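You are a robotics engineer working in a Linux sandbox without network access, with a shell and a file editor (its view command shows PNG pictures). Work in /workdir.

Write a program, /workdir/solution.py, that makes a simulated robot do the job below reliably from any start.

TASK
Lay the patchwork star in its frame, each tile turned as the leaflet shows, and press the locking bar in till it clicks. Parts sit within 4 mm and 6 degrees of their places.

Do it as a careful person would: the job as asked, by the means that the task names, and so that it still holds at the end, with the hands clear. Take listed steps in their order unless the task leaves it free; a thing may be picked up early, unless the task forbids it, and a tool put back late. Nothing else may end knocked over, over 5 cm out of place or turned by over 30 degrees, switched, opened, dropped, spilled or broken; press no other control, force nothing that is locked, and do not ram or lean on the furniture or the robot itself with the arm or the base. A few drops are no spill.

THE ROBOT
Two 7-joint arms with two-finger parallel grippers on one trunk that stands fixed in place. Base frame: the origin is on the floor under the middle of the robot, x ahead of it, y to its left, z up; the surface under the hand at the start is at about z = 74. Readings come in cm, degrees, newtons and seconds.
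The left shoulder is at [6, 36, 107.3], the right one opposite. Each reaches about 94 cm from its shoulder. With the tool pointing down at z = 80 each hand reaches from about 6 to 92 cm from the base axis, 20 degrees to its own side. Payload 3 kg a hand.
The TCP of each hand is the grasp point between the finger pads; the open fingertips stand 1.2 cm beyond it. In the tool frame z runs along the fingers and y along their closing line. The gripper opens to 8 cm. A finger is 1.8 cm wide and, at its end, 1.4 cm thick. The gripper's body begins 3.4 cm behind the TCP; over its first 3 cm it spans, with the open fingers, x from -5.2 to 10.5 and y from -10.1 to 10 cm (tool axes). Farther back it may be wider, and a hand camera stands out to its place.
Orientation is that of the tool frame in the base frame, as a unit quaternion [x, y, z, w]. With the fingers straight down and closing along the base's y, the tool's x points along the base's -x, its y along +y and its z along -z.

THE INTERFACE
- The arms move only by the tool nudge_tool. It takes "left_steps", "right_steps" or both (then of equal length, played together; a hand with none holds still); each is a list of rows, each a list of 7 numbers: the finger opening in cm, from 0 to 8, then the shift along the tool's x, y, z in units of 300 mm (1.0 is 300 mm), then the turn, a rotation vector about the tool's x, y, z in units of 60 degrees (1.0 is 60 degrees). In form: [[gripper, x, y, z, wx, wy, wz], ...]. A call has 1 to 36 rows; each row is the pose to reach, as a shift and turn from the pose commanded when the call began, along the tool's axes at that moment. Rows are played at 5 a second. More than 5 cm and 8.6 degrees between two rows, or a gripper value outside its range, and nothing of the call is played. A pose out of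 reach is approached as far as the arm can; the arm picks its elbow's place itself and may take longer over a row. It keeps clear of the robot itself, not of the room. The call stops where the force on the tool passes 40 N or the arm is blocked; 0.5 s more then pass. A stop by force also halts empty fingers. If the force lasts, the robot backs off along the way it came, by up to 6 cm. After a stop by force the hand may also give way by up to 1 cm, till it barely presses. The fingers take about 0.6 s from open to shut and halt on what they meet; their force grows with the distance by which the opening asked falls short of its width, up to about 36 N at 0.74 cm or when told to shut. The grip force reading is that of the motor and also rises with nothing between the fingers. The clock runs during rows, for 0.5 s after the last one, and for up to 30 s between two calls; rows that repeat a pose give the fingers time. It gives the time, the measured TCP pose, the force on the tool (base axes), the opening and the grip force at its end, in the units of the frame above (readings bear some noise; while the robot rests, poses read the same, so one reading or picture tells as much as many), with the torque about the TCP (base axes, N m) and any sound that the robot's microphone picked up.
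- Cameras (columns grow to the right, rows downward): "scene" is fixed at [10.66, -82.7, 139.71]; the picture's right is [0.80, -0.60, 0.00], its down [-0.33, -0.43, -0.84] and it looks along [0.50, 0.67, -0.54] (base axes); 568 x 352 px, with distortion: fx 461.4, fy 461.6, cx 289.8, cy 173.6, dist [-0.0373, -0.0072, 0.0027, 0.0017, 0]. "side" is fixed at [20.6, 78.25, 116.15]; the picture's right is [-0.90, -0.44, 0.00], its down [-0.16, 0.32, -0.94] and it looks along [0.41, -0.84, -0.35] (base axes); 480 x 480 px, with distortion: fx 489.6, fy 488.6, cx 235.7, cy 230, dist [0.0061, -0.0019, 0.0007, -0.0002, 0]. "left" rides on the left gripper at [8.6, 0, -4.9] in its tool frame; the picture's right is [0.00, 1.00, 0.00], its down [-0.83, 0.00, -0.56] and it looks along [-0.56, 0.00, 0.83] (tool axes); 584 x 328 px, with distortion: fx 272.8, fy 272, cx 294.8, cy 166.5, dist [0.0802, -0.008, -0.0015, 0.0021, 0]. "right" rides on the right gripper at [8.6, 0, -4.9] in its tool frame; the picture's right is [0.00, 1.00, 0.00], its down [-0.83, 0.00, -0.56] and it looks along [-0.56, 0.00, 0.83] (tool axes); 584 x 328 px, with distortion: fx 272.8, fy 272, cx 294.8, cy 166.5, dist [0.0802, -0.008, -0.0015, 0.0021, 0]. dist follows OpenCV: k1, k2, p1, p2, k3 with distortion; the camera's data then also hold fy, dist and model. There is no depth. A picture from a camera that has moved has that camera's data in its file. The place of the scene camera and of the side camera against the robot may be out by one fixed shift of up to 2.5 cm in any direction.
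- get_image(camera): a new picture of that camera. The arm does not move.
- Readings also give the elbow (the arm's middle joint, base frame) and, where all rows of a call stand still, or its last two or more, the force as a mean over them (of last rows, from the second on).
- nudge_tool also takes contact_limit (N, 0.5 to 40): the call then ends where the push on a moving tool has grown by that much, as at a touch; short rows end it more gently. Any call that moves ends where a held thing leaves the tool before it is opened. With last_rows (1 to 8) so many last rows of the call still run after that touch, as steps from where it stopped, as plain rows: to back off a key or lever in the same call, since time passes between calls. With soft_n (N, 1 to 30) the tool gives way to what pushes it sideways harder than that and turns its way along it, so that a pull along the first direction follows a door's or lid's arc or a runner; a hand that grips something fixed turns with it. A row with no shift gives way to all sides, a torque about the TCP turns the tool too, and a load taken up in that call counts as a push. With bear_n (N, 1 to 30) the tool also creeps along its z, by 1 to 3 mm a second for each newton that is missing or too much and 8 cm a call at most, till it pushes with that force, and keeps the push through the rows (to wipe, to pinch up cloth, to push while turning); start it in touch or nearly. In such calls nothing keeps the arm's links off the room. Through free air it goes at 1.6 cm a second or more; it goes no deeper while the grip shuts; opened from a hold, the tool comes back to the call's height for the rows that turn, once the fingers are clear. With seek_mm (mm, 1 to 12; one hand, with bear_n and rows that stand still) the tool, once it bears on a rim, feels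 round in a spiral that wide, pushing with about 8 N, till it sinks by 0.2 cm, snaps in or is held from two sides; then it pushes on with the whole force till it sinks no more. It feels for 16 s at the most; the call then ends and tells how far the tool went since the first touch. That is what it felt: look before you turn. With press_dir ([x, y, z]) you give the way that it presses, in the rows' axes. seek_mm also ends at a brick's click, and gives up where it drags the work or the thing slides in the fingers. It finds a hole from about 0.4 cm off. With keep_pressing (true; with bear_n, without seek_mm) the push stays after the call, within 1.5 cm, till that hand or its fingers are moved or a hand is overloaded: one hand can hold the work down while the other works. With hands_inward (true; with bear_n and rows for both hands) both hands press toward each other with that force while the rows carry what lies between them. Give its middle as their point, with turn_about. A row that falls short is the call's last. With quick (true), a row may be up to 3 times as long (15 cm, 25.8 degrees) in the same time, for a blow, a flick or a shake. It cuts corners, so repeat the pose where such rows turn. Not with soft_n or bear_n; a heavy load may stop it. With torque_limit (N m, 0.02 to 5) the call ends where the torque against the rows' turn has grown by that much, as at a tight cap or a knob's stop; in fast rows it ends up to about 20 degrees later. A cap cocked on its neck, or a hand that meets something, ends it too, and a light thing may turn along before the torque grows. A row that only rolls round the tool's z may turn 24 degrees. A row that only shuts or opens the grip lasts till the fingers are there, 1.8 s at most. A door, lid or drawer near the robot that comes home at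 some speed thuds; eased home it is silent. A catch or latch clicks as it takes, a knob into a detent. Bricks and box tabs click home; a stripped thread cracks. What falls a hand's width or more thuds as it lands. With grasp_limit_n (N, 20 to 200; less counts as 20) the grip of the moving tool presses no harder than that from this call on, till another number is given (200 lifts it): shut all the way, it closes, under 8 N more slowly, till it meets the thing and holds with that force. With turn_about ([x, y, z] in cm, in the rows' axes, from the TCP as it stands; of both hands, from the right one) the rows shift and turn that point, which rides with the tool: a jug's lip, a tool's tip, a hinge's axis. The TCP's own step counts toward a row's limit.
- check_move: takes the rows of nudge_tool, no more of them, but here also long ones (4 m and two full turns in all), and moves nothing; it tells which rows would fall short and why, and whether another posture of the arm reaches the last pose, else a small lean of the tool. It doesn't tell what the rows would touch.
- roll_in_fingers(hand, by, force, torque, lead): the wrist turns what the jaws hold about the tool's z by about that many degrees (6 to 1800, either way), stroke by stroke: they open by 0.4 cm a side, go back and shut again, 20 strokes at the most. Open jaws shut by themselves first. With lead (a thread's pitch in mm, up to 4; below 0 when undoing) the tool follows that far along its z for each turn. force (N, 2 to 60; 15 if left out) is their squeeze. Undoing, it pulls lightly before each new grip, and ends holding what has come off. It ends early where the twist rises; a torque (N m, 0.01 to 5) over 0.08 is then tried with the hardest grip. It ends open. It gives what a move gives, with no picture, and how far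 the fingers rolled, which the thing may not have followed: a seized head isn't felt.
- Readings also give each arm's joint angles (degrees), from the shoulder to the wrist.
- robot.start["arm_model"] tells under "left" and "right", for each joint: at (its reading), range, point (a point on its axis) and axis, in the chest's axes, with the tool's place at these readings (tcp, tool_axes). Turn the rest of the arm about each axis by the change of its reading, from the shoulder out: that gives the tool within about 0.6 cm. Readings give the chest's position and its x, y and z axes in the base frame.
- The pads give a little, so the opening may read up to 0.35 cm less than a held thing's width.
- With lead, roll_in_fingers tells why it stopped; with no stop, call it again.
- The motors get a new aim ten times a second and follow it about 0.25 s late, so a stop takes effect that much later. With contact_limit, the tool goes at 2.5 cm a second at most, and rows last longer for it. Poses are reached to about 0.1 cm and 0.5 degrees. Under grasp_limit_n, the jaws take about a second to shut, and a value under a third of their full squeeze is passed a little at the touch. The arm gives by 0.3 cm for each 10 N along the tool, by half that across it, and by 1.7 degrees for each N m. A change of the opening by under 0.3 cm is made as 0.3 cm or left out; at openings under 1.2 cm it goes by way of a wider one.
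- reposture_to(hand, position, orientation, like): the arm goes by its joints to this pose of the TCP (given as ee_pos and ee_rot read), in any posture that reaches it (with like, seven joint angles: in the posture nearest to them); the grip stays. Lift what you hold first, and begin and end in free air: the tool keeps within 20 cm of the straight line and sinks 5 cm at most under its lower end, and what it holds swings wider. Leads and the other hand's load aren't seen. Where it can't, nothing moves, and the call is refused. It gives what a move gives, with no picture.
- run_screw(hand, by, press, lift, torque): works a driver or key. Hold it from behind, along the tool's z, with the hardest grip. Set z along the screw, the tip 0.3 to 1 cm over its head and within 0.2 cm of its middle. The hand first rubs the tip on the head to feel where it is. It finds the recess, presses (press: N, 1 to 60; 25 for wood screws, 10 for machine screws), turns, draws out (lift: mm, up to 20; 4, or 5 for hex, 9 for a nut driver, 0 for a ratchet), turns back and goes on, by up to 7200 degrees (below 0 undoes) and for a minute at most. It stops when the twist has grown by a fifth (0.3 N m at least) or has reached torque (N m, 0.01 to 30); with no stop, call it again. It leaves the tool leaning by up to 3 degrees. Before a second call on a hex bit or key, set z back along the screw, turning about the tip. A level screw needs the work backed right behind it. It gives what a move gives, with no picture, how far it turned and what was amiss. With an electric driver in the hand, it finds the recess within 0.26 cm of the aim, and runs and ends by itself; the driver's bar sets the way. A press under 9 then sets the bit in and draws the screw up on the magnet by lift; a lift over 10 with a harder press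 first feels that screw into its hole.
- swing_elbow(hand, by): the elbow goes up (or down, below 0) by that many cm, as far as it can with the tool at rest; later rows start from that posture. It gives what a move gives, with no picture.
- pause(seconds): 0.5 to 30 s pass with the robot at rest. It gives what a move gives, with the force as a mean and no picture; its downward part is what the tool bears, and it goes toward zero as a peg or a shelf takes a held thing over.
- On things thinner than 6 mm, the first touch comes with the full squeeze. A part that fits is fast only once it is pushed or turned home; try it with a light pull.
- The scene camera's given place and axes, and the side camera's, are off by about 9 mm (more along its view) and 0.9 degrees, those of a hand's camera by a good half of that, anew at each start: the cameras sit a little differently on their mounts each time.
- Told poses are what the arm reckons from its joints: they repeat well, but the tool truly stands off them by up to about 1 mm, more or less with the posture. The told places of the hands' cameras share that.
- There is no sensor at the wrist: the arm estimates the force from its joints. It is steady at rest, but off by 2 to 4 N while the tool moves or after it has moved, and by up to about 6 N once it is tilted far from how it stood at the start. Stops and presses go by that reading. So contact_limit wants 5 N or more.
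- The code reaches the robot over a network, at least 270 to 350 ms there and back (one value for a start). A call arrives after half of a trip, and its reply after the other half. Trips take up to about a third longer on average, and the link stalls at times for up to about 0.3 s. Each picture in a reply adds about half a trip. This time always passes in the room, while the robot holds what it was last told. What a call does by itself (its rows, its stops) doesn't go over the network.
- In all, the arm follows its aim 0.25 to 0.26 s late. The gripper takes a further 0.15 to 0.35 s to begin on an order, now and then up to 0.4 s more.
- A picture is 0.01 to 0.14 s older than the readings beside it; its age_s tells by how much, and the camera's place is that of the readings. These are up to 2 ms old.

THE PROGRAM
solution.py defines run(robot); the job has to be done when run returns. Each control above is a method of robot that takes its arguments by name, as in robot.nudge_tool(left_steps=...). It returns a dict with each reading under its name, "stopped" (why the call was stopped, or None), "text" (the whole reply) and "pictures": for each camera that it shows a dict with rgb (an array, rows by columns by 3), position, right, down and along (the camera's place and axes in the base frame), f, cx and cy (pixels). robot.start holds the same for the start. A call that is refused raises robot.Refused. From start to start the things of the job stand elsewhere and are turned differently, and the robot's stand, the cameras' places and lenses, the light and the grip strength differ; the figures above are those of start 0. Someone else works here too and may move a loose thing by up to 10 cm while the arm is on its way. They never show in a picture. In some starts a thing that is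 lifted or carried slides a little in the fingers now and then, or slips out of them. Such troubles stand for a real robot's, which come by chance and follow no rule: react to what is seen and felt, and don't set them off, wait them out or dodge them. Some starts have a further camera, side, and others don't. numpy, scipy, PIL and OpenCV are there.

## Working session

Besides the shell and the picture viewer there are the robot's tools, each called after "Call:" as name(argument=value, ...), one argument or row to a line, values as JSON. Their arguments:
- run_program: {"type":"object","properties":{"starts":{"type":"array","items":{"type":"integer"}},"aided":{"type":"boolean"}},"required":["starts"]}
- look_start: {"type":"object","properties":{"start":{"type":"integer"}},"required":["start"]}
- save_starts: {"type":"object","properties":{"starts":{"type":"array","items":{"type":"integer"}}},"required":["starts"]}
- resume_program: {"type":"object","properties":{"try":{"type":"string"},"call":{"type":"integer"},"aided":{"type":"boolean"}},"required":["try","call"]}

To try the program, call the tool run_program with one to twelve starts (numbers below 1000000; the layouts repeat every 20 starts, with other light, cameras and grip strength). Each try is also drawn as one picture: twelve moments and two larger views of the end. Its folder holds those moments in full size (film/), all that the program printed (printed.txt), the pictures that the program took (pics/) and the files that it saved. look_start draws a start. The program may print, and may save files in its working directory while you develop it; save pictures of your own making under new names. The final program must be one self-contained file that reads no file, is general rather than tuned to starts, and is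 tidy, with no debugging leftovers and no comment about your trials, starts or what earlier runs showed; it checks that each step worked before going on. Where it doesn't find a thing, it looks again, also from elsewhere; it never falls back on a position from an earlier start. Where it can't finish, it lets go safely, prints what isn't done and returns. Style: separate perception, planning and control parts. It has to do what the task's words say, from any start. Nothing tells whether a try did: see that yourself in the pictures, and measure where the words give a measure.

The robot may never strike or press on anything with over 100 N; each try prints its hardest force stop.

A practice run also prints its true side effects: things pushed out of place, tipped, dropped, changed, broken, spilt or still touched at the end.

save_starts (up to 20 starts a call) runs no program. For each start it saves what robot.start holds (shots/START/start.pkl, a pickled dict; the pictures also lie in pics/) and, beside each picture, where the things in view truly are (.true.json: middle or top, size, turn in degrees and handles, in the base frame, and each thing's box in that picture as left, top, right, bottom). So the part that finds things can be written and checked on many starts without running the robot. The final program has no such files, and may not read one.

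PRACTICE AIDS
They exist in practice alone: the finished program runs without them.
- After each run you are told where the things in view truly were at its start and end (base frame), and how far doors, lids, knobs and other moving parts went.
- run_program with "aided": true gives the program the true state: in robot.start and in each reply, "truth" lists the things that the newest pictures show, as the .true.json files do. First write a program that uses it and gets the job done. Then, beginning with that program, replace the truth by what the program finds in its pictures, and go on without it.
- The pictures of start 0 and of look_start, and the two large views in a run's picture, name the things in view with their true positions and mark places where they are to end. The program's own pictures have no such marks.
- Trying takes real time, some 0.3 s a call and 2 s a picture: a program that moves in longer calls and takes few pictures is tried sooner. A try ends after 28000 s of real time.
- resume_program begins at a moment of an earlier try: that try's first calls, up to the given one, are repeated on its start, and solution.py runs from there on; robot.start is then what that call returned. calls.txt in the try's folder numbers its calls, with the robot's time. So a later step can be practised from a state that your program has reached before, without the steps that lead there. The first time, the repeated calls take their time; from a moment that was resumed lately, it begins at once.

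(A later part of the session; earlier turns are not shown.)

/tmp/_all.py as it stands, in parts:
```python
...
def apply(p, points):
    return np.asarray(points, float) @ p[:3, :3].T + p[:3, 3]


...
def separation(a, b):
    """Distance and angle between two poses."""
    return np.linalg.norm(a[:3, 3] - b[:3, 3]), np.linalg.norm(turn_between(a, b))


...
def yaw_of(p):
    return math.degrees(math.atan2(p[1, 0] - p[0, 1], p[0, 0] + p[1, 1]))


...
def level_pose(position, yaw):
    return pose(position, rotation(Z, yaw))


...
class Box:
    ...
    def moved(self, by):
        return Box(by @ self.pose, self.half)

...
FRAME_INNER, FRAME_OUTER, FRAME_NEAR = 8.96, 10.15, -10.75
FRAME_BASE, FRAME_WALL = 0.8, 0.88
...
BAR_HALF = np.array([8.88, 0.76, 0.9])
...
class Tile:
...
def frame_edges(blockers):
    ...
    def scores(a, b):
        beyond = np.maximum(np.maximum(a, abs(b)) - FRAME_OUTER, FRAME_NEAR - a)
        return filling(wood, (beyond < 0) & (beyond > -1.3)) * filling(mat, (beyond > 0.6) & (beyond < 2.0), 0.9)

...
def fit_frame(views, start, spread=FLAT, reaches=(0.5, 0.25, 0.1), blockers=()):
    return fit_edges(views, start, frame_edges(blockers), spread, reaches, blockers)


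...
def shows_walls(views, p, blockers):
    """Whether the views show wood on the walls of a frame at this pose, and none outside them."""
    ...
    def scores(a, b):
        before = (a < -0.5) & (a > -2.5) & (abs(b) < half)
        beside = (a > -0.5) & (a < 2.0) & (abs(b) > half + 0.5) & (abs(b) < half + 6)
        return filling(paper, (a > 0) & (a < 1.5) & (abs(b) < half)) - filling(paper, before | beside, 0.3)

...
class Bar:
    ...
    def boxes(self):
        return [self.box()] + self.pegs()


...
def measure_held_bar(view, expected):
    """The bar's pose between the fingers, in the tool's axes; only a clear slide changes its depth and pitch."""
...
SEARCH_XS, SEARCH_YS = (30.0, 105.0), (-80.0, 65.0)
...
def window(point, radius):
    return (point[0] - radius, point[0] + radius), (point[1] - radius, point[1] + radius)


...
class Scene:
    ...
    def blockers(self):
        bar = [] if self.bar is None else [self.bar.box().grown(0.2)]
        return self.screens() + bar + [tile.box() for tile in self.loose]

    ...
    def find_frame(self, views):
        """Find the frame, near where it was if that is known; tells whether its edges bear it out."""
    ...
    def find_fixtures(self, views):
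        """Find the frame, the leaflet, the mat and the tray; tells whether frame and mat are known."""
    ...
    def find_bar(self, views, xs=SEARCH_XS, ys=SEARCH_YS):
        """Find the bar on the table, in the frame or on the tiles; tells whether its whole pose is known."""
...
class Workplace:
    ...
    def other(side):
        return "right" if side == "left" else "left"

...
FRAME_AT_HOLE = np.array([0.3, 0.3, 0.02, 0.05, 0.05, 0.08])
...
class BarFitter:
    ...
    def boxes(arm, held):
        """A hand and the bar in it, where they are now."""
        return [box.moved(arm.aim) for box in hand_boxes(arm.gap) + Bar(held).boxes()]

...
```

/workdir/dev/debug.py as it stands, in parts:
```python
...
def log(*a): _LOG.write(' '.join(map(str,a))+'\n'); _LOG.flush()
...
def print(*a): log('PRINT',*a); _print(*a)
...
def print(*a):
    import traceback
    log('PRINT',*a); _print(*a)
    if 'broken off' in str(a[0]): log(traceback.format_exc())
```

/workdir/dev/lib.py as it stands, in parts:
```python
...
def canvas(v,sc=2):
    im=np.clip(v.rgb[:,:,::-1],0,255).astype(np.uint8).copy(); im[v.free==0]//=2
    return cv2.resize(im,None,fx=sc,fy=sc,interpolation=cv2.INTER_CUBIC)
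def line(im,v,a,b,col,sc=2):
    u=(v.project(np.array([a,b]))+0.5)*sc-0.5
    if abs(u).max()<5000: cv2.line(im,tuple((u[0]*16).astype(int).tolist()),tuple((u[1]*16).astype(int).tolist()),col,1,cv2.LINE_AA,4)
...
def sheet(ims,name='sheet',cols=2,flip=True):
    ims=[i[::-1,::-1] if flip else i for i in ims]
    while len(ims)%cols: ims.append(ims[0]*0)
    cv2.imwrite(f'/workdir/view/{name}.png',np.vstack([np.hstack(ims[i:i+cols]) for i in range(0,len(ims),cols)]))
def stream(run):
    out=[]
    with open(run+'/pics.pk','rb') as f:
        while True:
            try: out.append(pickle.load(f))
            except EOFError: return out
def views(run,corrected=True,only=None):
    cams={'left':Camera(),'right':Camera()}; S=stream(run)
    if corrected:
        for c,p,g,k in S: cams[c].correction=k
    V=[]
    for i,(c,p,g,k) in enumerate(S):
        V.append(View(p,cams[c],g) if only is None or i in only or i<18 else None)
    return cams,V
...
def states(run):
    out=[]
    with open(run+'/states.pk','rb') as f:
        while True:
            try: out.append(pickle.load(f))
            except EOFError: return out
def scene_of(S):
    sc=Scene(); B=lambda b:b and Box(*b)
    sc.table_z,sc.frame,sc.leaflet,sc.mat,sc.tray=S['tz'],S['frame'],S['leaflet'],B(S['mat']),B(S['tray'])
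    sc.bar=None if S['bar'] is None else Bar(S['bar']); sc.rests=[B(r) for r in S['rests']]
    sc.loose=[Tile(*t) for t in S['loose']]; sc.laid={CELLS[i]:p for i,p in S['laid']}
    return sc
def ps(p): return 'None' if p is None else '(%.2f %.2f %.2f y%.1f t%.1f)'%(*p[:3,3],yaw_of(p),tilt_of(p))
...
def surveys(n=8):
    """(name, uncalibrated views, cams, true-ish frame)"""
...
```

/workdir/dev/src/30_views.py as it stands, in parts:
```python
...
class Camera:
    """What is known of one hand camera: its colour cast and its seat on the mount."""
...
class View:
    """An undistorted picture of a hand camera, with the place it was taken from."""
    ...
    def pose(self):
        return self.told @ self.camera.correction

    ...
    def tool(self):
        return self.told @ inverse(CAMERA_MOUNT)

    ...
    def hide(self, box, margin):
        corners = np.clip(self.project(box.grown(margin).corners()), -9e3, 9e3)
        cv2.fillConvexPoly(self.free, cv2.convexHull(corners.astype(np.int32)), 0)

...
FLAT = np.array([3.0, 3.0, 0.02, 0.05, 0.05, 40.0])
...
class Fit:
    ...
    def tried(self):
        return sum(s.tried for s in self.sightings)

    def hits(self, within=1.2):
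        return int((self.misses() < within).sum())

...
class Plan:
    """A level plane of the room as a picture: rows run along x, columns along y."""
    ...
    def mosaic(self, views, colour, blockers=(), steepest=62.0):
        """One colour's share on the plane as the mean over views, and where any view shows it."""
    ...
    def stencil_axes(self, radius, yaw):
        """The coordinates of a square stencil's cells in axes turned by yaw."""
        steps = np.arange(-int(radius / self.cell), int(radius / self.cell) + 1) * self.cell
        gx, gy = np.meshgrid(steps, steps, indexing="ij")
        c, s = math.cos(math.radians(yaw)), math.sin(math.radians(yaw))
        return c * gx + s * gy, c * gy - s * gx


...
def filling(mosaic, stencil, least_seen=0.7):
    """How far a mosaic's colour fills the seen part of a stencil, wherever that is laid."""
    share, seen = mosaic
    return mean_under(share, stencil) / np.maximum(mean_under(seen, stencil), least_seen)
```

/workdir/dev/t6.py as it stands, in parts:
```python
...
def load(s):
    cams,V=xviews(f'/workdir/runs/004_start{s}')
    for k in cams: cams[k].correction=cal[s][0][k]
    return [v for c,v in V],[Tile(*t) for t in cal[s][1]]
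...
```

```bash
cd /workdir/dev && cat > t43.py <<'E'
from lib import *
run='/workdir/runs/022_start33'
cams,V=views(run,only=[92,93,94,95,101,102,103,119,120,118])
S=[s for n,w,s in states(run) if n==521][0]
sc=scene_of(S); held=S['held']
ims=[]
for i in (92,93,94):
    v=V[i]; v.hide(Box(v.tool@measure_held_bar(v,held),BAR_HALF),0.1)
    start=level_pose((67.27,-3.88,75.81),0.2); sc.frame=start
    for spread,reaches in ((FRAME_AT_HOLE,(0.3,0.12)),(FLAT,(1.0,.5,.25,.12)),(FRAME_AT_HOLE*[3,3,1,1,1,4],(1.0,.5,.25,.12)),(FRAME_AT_HOLE*[3,3,1,1,1,4],(.6,.3,.12))):
        f=fit_frame([v],start,spread,reaches,sc.blockers())
        print(i,ps(f.pose),f.tried(),f.hits(),shows_walls([v],f.pose,sc.blockers()))
    im=canvas(v)
    for e in frame_edges(sc.blockers())(v,start): line(im,v,*apply(start,[e.start,e.end]),(0,255,0))
    for e in frame_edges(sc.blockers())(v,f.pose): line(im,v,*apply(f.pose,[e.start,e.end]),(255,0,255))
    ims.append(im[:,400:900])
sheet(ims,cols=3)
E
python3 t43.py
```

```text
92 (67.27 -3.88 75.83 y0.2 t0.0) 24 22 True
92 (66.86 -4.50 75.83 y-3.5 t0.0) 24 22 True
92 (67.26 -3.89 75.83 y0.2 t0.0) 24 22 True
92 (67.26 -3.89 75.83 y0.2 t0.0) 24 22 True
93 (67.52 -4.04 75.81 y0.2 t0.0) 24 5 True
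93 (68.66 -4.14 75.81 y15.4 t0.0) 25 4 False
93 (67.53 -3.36 75.81 y0.2 t0.0) 24 4 True
93 (67.52 -4.05 75.81 y0.2 t0.0) 24 5 True
94 (67.10 -3.83 75.81 y0.2 t0.0) 24 3 True
94 (68.34 4.35 75.82 y41.5 t0.0) 19 19 True
94 (66.83 -3.61 75.83 y0.2 t0.0) 22 21 True
94 (67.60 -3.98 75.81 y0.2 t0.0) 28 6 True
```

View /workdir/view/sheet.png

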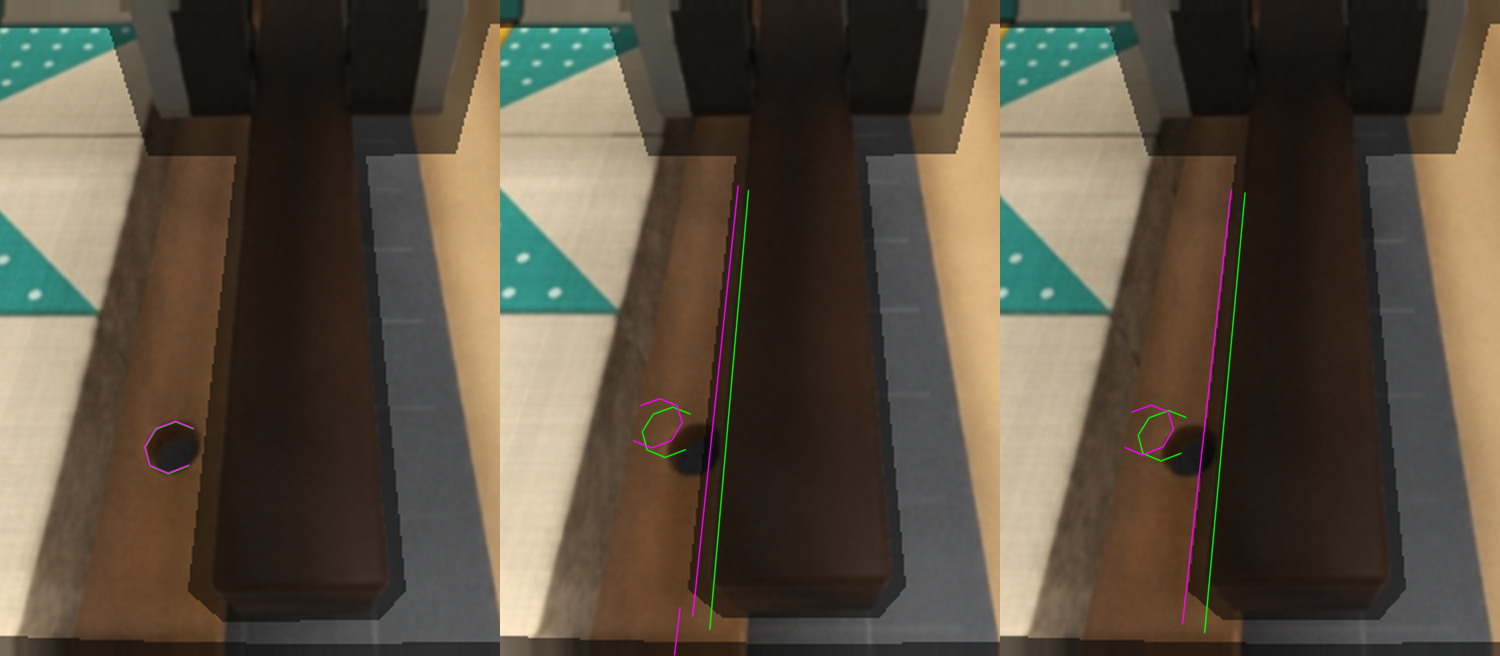

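```bash
cd /workdir/dev && cat > t42.py <<'E'
from lib import *
REC=[]
def bm(self,radius,yaws,scores):
    S=np.array([scores(*self.stencil_axes(radius,y)) for y in yaws]); k=np.unravel_index(S.argmax(),S.shape)
    far=np.linalg.norm(self.points-self.points[k[1:]],axis=-1)>9
    REC.append((S.max(),S.max(0)[far].max()))
    return S.max(),level_pose(self.points[k[1:]],yaws[k[0]])
Plan.best_match=bm
for name,V,cams,fr in surveys():
    REC.clear(); sc=Scene(); ok=sc.find_fixtures(V); okb=sc.find_bar(V)
    B=lambda b:'None' if b is None else '%s %s'%(b.pose[:2,3].round(0),np.sort(b.half[:2]).round(0))
    print(name,ok,'%.1f'%separation(sc.frame,fr)[0],okb,' | '.join('%.2f %.2f'%r for r in REC),'leaf',(sc.leaflet-fr)[:2,3].round(0),'mat',B(sc.mat),'tray',B(sc.tray),flush=True)
E
python3 t42.py > /tmp/t42.txt 2>&1 &
cat > mkff.py <<'E'
# cases in which the frame was looked for with tiles laid
from lib import *
cases=[]
for run in sorted(glob.glob('/workdir/runs/019*')+glob.glob('/workdir/runs/02*')+glob.glob('/workdir/runs/012*')):
    if 'start32' in run: continue
    L=open(run+'/log.txt').read().split('\n'); pics=[]; st=None; ST={n:s for n,w,s in states(run)}; want=[]
    for i,l in enumerate(L):
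        if ' pic ' in l: pics.append(int(l.split()[2]))
        if 'STATE #' in l: st=ST[int(l.split('#')[1].split()[0])]
        if l.startswith('search ->') and st: want.append((pics[-8:],st))
    if 'start33' in run: want.append(([101,102],ST[579]))
    if not want: continue
    S=stream(run)
    for p,st in want[:3]:
        cases.append((os.path.basename(run),p,[S[i] for i in p],st)); print(cases[-1][:2],len(st['laid']))
pickle.dump(cases,open('/tmp/ff.pk','wb'))
E
python3 mkff.py; wait; cat /tmp/t42.txt
```

```text
('012_start12', [105, 106, 107, 108, 109, 110, 111, 112]) 16
('012_start12', [116, 117, 118, 119, 120, 121, 122, 123]) 16
('021_start39', [12, 13, 14, 15, 16, 17, 18, 19]) 1
('022_start29', [78, 79, 80, 81, 82, 83, 84, 85]) 14
('022_start33', [101, 102]) 16
('022_start37', [88, 89, 90, 91, 92, 93, 94, 95]) 15
012_start12 True 0.7 True 0.83 0.37 | 0.98 0.66 | 0.92 0.38 leaf [16. -0.] mat [ 67. -10.] [15. 43.] tray [ 61. -65.] [ 7. 10.]
012_start16 True 0.6 True 0.79 0.36 | 0.99 0.69 | 0.99 0.39 leaf [16.  1.] mat [72.  2.] [15. 43.] tray [ 65. -54.] [ 6. 10.]
012_start3 True 0.3 True 0.84 0.39 | 0.95 0.71 | 0.94 0.39 leaf [16. -0.] mat [68.  1.] [15. 43.] tray [ 61. -55.] [ 6. 10.]
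012_start9 True 0.3 True 0.81 0.35 | 0.89 0.78 | 0.95 0.41 leaf [16. -0.] mat [68. -9.] [15. 43.] tray [ 61. -64.] [ 6. 10.]
019_start20 True 1.1 True 0.83 0.38 | 0.89 0.67 | 0.83 0.36 leaf [16. -5.] mat [68. -8.] [15. 42.] tray [ 61. -63.] [ 6. 10.]
019_start21 True 0.5 True 0.83 0.38 | 0.84 0.63 | 0.94 0.44 leaf [17.  1.] mat [63. -4.] [15. 43.] tray [ 57. -60.] [ 7. 10.]
019_start22 True 0.2 True 0.73 0.36 | 0.86 0.63 | 0.92 0.41 leaf [15.  0.] mat [72. -4.] [15. 43.] tray [ 66. -60.] [ 6. 10.]
019_start24 True 0.6 True 0.84 0.37 | 0.75 0.65 | 0.65 0.27 leaf [16.  0.] mat [63.  6.] [16. 43.] tray [ 56. -50.] [ 6. 10.]
019_start25 True 0.2 True 0.85 0.36 | 0.78 0.66 | 0.77 0.39 leaf [16.  0.] mat [63.  6.] [15. 43.] tray [ 56. -50.] [ 6. 10.]
019_start26 True 0.3 True 0.78 0.35 | 0.85 0.62 | 0.95 0.40 leaf [17. -1.] mat [67. -9.] [15. 43.] tray [ 61. -64.] [ 6. 10.]
019_start27 True 0.7 True 0.82 0.40 | 0.97 0.77 | 0.97 0.41 leaf [16. -0.] mat [72. -5.] [15. 43.] tray [ 66. -60.] [ 6. 10.]
019_start28 True 0.8 True 0.86 0.40 | 0.95 0.66 | 0.95 0.39 leaf [16.  2.] mat [62. -4.] [15. 42.] tray [ 55. -59.] [ 6. 10.]
019_start30 True 0.8 True 0.72 0.33 | 0.67 0.50 | 0.88 0.38 leaf [17. -2.] mat [62. -4.] [15. 43.] tray [ 56. -59.] [6. 9.]
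019_start39 True 0.6 True 0.88 0.37 | 0.91 0.67 | 0.87 0.36 leaf [16. -0.] mat [62.  1.] [15. 43.] tray [ 55. -55.] [ 6. 10.]
022_start23 True 0.7 True 0.83 0.38 | 0.96 0.68 | 0.99 0.40 leaf [15. -1.] mat [68.  1.] [15. 42.] tray [ 61. -54.] [ 6. 10.]
022_start29 True 0.2 True 0.87 0.36 | 0.91 0.79 | 0.97 0.41 leaf [16. -0.] mat [67. -9.] [15. 43.] tray [ 61. -64.] [ 6. 10.]
022_start31 True 0.7 True 0.78 0.34 | 0.85 0.63 | 0.98 0.42 leaf [14. -0.] mat [72.  1.] [15. 43.] tray [ 66. -55.] [ 6. 10.]
022_start32 True 0.7 True 0.73 0.36 | 0.96 0.65 | 0.78 0.35 leaf [16.  1.] mat [68.  6.] [15. 28.] tray [ 61. -65.] [ 7. 10.]
022_start33 True 0.3 True 0.86 0.37 | 0.97 0.71 | 0.97 0.41 leaf [16.  5.] mat [67. -4.] [15. 43.] tray [ 61. -60.] [ 6. 10.]
022_start34 True 0.4 True 0.85 0.36 | 0.88 0.64 | 0.99 0.39 leaf [16.  0.] mat [62. -4.] [15. 43.] tray [ 56. -60.] [ 6. 10.]
022_start35 True 0.6 True 0.88 0.36 | 0.99 0.66 | 0.97 0.38 leaf [17.  1.] mat [63. -9.] [15. 43.] tray [ 56. -64.] [ 6. 10.]
022_start36 True 0.2 True 0.72 0.36 | 0.94 0.65 | 0.98 0.40 leaf [17.  1.] mat [73.  1.] [15. 43.] tray [ 67. -54.] [ 6. 10.]
022_start37 True 1.4 True 0.73 0.31 | 0.58 0.46 | 0.95 0.38 leaf [15.  0.] mat [62. -4.] [16. 43.] tray [ 54. -60.] [6. 9.]
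022_start38 True 0.5 True 0.86 0.37 | 0.98 0.68 | 0.96 0.39 leaf [17.  5.] mat [62.  1.] [15. 43.] tray [ 56. -56.] [ 6. 10.]
022_start48 True 0.6 True 0.79 0.38 | 0.88 0.64 | 0.93 0.40 leaf [17.  2.] mat [62. -3.] [15. 43.] tray [ 56. -59.] [ 6. 10.]
022_start59 True 0.7 True 0.90 0.38 | 0.92 0.67 | 0.81 0.34 leaf [16. -1.] mat [62.  0.] [15. 43.] tray [ 55. -55.] [ 6. 10.]
old0 True 0.9 False 0.85 0.38 | 0.96 0.83 | 0.43 0.34 leaf [17. -6.] mat [68.  5.] [15. 29.] tray None
old1 True 0.5 False 0.87 0.41 | 0.98 0.72 | 0.35 0.28 leaf [16.  1.] mat [62.  7.] [15. 31.] tray None
old2 True 0.6 False 0.81 0.37 | 0.99 0.69 | 0.34 0.20 leaf [15.  0.] mat [72.  8.] [15. 32.] tray None
old3 True 0.3 False 0.85 0.39 | 0.94 0.71 | 0.35 0.29 leaf [16.  0.] mat [68. 10.] [15. 34.] tray None
old4 True 0.7 False 0.88 0.37 | 0.87 0.72 | 0.29 0.21 leaf [15.  0.] mat [62. 12.] [15. 36.] tray None
old5 True 0.6 False 0.85 0.36 | 0.91 0.73 | 0.29 0.28 leaf [15. -0.] mat [63. 12.] [15. 36.] tray None
old6 True 1.4 False 0.75 0.37 | 0.97 0.72 | 0.43 0.29 leaf [16. -1.] mat [67.  6.] [15. 29.] tray None
old7 True 0.3 False 0.82 0.39 | 0.98 0.74 | 0.36 0.30 leaf [16. -1.] mat [72.  8.] [15. 31.] tray None
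old8 True 0.3 False 0.85 0.40 | 0.99 0.69 | 0.32 0.26 leaf [16.  1.] mat [62.  8.] [15. 31.] tray None
old9 True 0.7 False 0.83 0.39 | 0.96 0.80 | 0.36 0.21 leaf [15. -0.] mat [67.  5.] [15. 28.] tray None
old10 True 0.3 False 0.88 0.37 | 0.99 0.69 | 0.39 0.35 leaf [17. -2.] mat [62.  8.] [15. 31.] tray None
old11 True 1.6 False 0.83 0.32 | 0.90 0.63 | 0.27 0.25 leaf [16.  1.] mat [72. 10.] [15. 34.] tray None
old12 True 1.1 False 0.82 0.40 | 0.96 0.72 | 0.44 0.32 leaf [16.  0.] mat [67.  5.] [15. 28.] tray None
old13 True 0.5 False 0.88 0.39 | 1.00 0.69 | 0.39 0.29 leaf [17.  6.] mat [67.  8.] [15. 32.] tray None
old14 True 0.6 False 0.87 0.37 | 0.98 0.66 | 0.37 0.30 leaf [16.  1.] mat [63.  8.] [15. 32.] tray None
old15 True 0.6 False 0.87 0.36 | 0.97 0.70 | 0.42 0.30 leaf [17.  2.] mat [62.  6.] [15. 28.] tray None
old16 True 0.8 True 0.87 0.37 | 0.98 0.68 | 0.55 0.30 leaf [17.  2.] mat [73. 11.] [15. 34.] tray None
old17 True 0.4 False 0.88 0.39 | 0.96 0.73 | 0.98 0.37 leaf [16. -0.] mat [62.  7.] [15. 31.] tray None
old18 True 0.4 False 0.87 0.38 | 0.95 0.65 | 0.37 0.30 leaf [17.  5.] mat [63. 10.] [15. 34.] tray None
old19 True 0.6 False 0.85 0.39 | 0.92 0.66 | 0.35 0.30 leaf [15.  0.] mat [62. 10.] [16. 34.] tray None
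```

```bash
cd /workdir/dev && cat > t44.py <<'E'
from lib import *
ims=[]
for name,V,cams,fr in surveys():
    if name in('022_start37','019_start30','019_start24'):
        plan=Plan((50,100),(-45,45),75,0.5)
        m=plan.mosaic(V,'paper'); im=cv2.cvtColor(cv2.resize((m[0]*200+m[1]*55).astype(np.uint8),(584,328)),cv2.COLOR_GRAY2BGR)
        ims+= [canvas(V[1],1),canvas(V[5],1),im]
        print(name,[round(v.light) for v in V],[np.median(c.greys,0) for c in cams.values()])
    if name.startswith('old'): break
sheet(ims,cols=3)
E
python3 t44.py
```

```text
019_start24 [88, 85, 89, 91, 94, 91, 92, 89] [array([0.92, 1.  , 1.07], dtype=float32), array([0.94, 1.  , 1.06], dtype=float32)]
019_start30 [98, 95, 100, 96, 101, 89, 91, 103] [array([0.95, 1.  , 1.03], dtype=float32), array([0.95, 1.  , 1.02], dtype=float32)]
022_start37 [102, 86, 90, 93, 109, 93, 91, 101] [array([0.96, 1.  , 1.01], dtype=float32), array([1.  , 1.  , 0.97], dtype=float32)]
```

View /workdir/view/sheet.png

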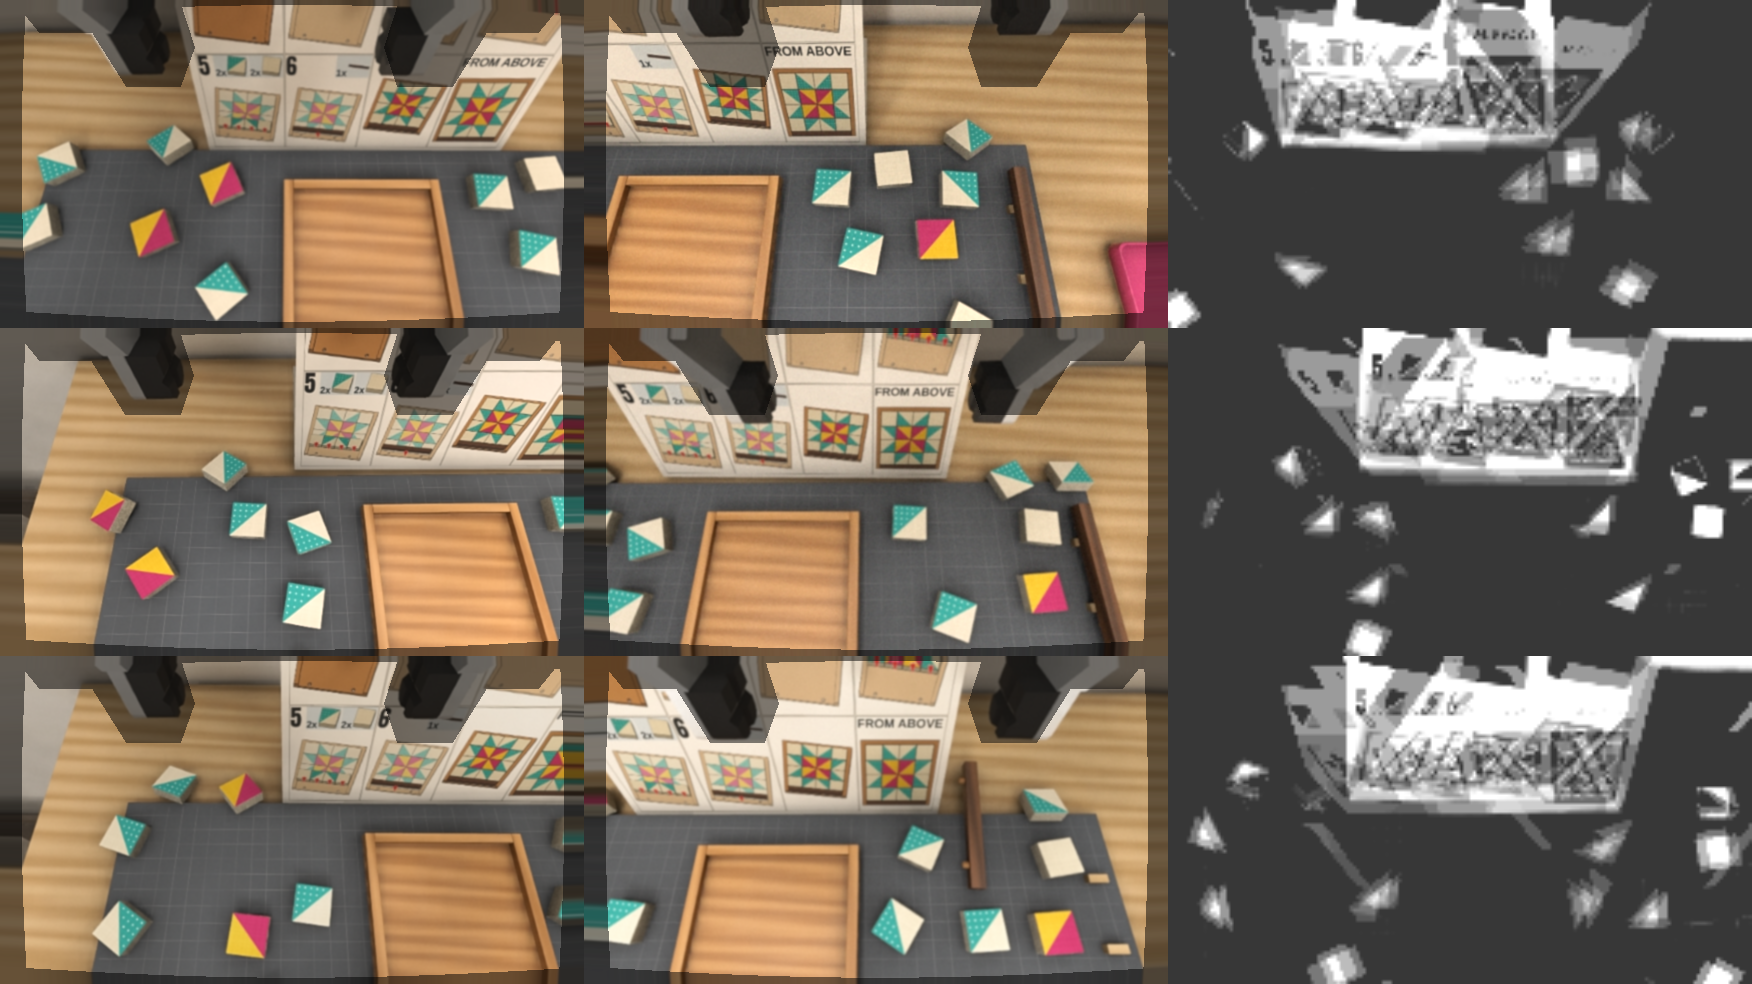

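```bash
cd /workdir/dev && cat > t45.py <<'E'
from lib import *
for name,p,S,st in pickle.load(open('/tmp/ff.pk','rb')):
    cams={'left':Camera(),'right':Camera()}
    for k in cams: cams[k].correction,cams[k].greys=st['arms'][k][2],list(st['arms'][k][3])
    V=[View(pp,cams[c],g) for c,pp,g,k in S]; sc=scene_of(st)
    fr=sc.frame
    if len(V)==2:
        for v in V:
            for b in Bar(st['held']).boxes(): v.hide(b.moved(v.tool),0.5)
        fr=level_pose((73.1,-0.5,75.8),5.5)
    plan=Plan(*window(sc.frame[:3,3],24),75.8+FRAME_WALL/2,0.35)
    w=plan.mosaic(V,'beech'); m=plan.mosaic(V,'mat'); other=(m[1]-m[0],m[1])
    near=np.linalg.norm(plan.points[...,:2]-fr[:2,3],axis=-1)
    a,b=plan.stencil_axes(17.5,yaw_of(fr))
    beyond=np.maximum(np.maximum(a,abs(b))-FRAME_OUTER,FRAME_NEAR-a)
    i,o=(beyond<0)&(beyond>-1.3),(beyond>0.6)&(beyond<2.0)
    R=[filling(w,i)*filling(m,o,.9),filling(w,i,.5)*filling(m,o,.7),filling(other,i)*filling(m,o,.9),filling(other,i,.5)*filling(m,o,.7),filling((other[0]/2+w[0]/2,m[1]),i,.5)*filling(m,o,.7)]
    print(name,len(sc.laid),' | '.join('%.2f %.2f'%(s[near<2].max(),s[near>12].max()) for s in R), sc.find_frame(V),ps(sc.frame),flush=True)
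for name,V,cams,fr in surveys():
    if name[-1] not in '26': continue
    plan=Plan(SEARCH_XS,(-45,45),75.8+FRAME_WALL/2,0.35)
    w=plan.mosaic(V,'beech'); m=plan.mosaic(V,'mat'); other=(m[1]-m[0],m[1])
    near=np.linalg.norm(plan.points[...,:2]-fr[:2,3],axis=-1)
    a,b=plan.stencil_axes(17.5,yaw_of(fr))
    beyond=np.maximum(np.maximum(a,abs(b))-FRAME_OUTER,FRAME_NEAR-a)
    i,o=(beyond<0)&(beyond>-1.3),(beyond>0.6)&(beyond<2.0)
    R=[filling(w,i)*filling(m,o,.9),filling(w,i,.5)*filling(m,o,.7),filling(other,i)*filling(m,o,.9),filling(other,i,.5)*filling(m,o,.7),filling((other[0]/2+w[0]/2,m[1]),i,.5)*filling(m,o,.7)]
    print(name,' | '.join('%.2f %.2f'%(s[near<2].max(),s[near>12].max()) for s in R),flush=True)
E
python3 t45.py
```

```text
012_start12 16 0.67 0.22 | 0.67 0.26 | 0.93 0.37 | 0.93 0.37 | 0.79 0.32 True (67.37 -9.10 75.77 y0.5 t0.0)
012_start12 16 0.71 0.21 | 0.71 0.25 | 0.92 0.38 | 0.92 0.38 | 0.81 0.30 True (67.32 -9.09 75.77 y0.6 t0.0)
021_start39 1 0.82 0.31 | 0.82 0.31 | 0.92 0.46 | 0.92 0.46 | 0.87 0.39 True (62.25 1.25 75.82 y0.1 t0.0)
022_start29 14 0.71 0.22 | 0.71 0.26 | 0.91 0.37 | 0.91 0.37 | 0.81 0.31 True (67.33 -8.89 75.75 y0.1 t0.0)
022_start33 16 0.36 0.14 | 0.36 0.23 | 0.70 0.33 | 0.70 0.43 | 0.53 0.30 False (68.35 4.32 75.81 y41.4 t0.0)
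022_start37 15 0.74 0.20 | 0.74 0.24 | 0.93 0.37 | 0.93 0.37 | 0.83 0.29 True (62.28 -3.86 75.80 y0.5 t0.0)
012_start12 0.83 0.29 | 0.83 0.37 | 0.89 0.41 | 0.89 0.42 | 0.86 0.37
012_start16 0.79 0.29 | 0.79 0.32 | 0.81 0.42 | 0.81 0.42 | 0.80 0.33
019_start22 0.72 0.30 | 0.72 0.30 | 0.74 0.37 | 0.74 0.38 | 0.73 0.33
019_start26 0.78 0.27 | 0.78 0.34 | 0.82 0.40 | 0.82 0.40 | 0.80 0.35
022_start32 0.71 0.30 | 0.71 0.36 | 0.76 0.42 | 0.76 0.42 | 0.74 0.37
022_start36 0.70 0.29 | 0.70 0.31 | 0.73 0.41 | 0.73 0.41 | 0.72 0.33
old2 0.81 0.30 | 0.81 0.35 | 0.84 0.37 | 0.84 0.40 | 0.83 0.36
old6 0.75 0.28 | 0.75 0.35 | 0.80 0.38 | 0.80 0.41 | 0.77 0.36
old12 0.82 0.30 | 0.82 0.32 | 0.88 0.39 | 0.88 0.40 | 0.85 0.33
old16 0.87 0.30 | 0.87 0.32 | 0.88 0.38 | 0.88 0.38 | 0.88 0.34
```

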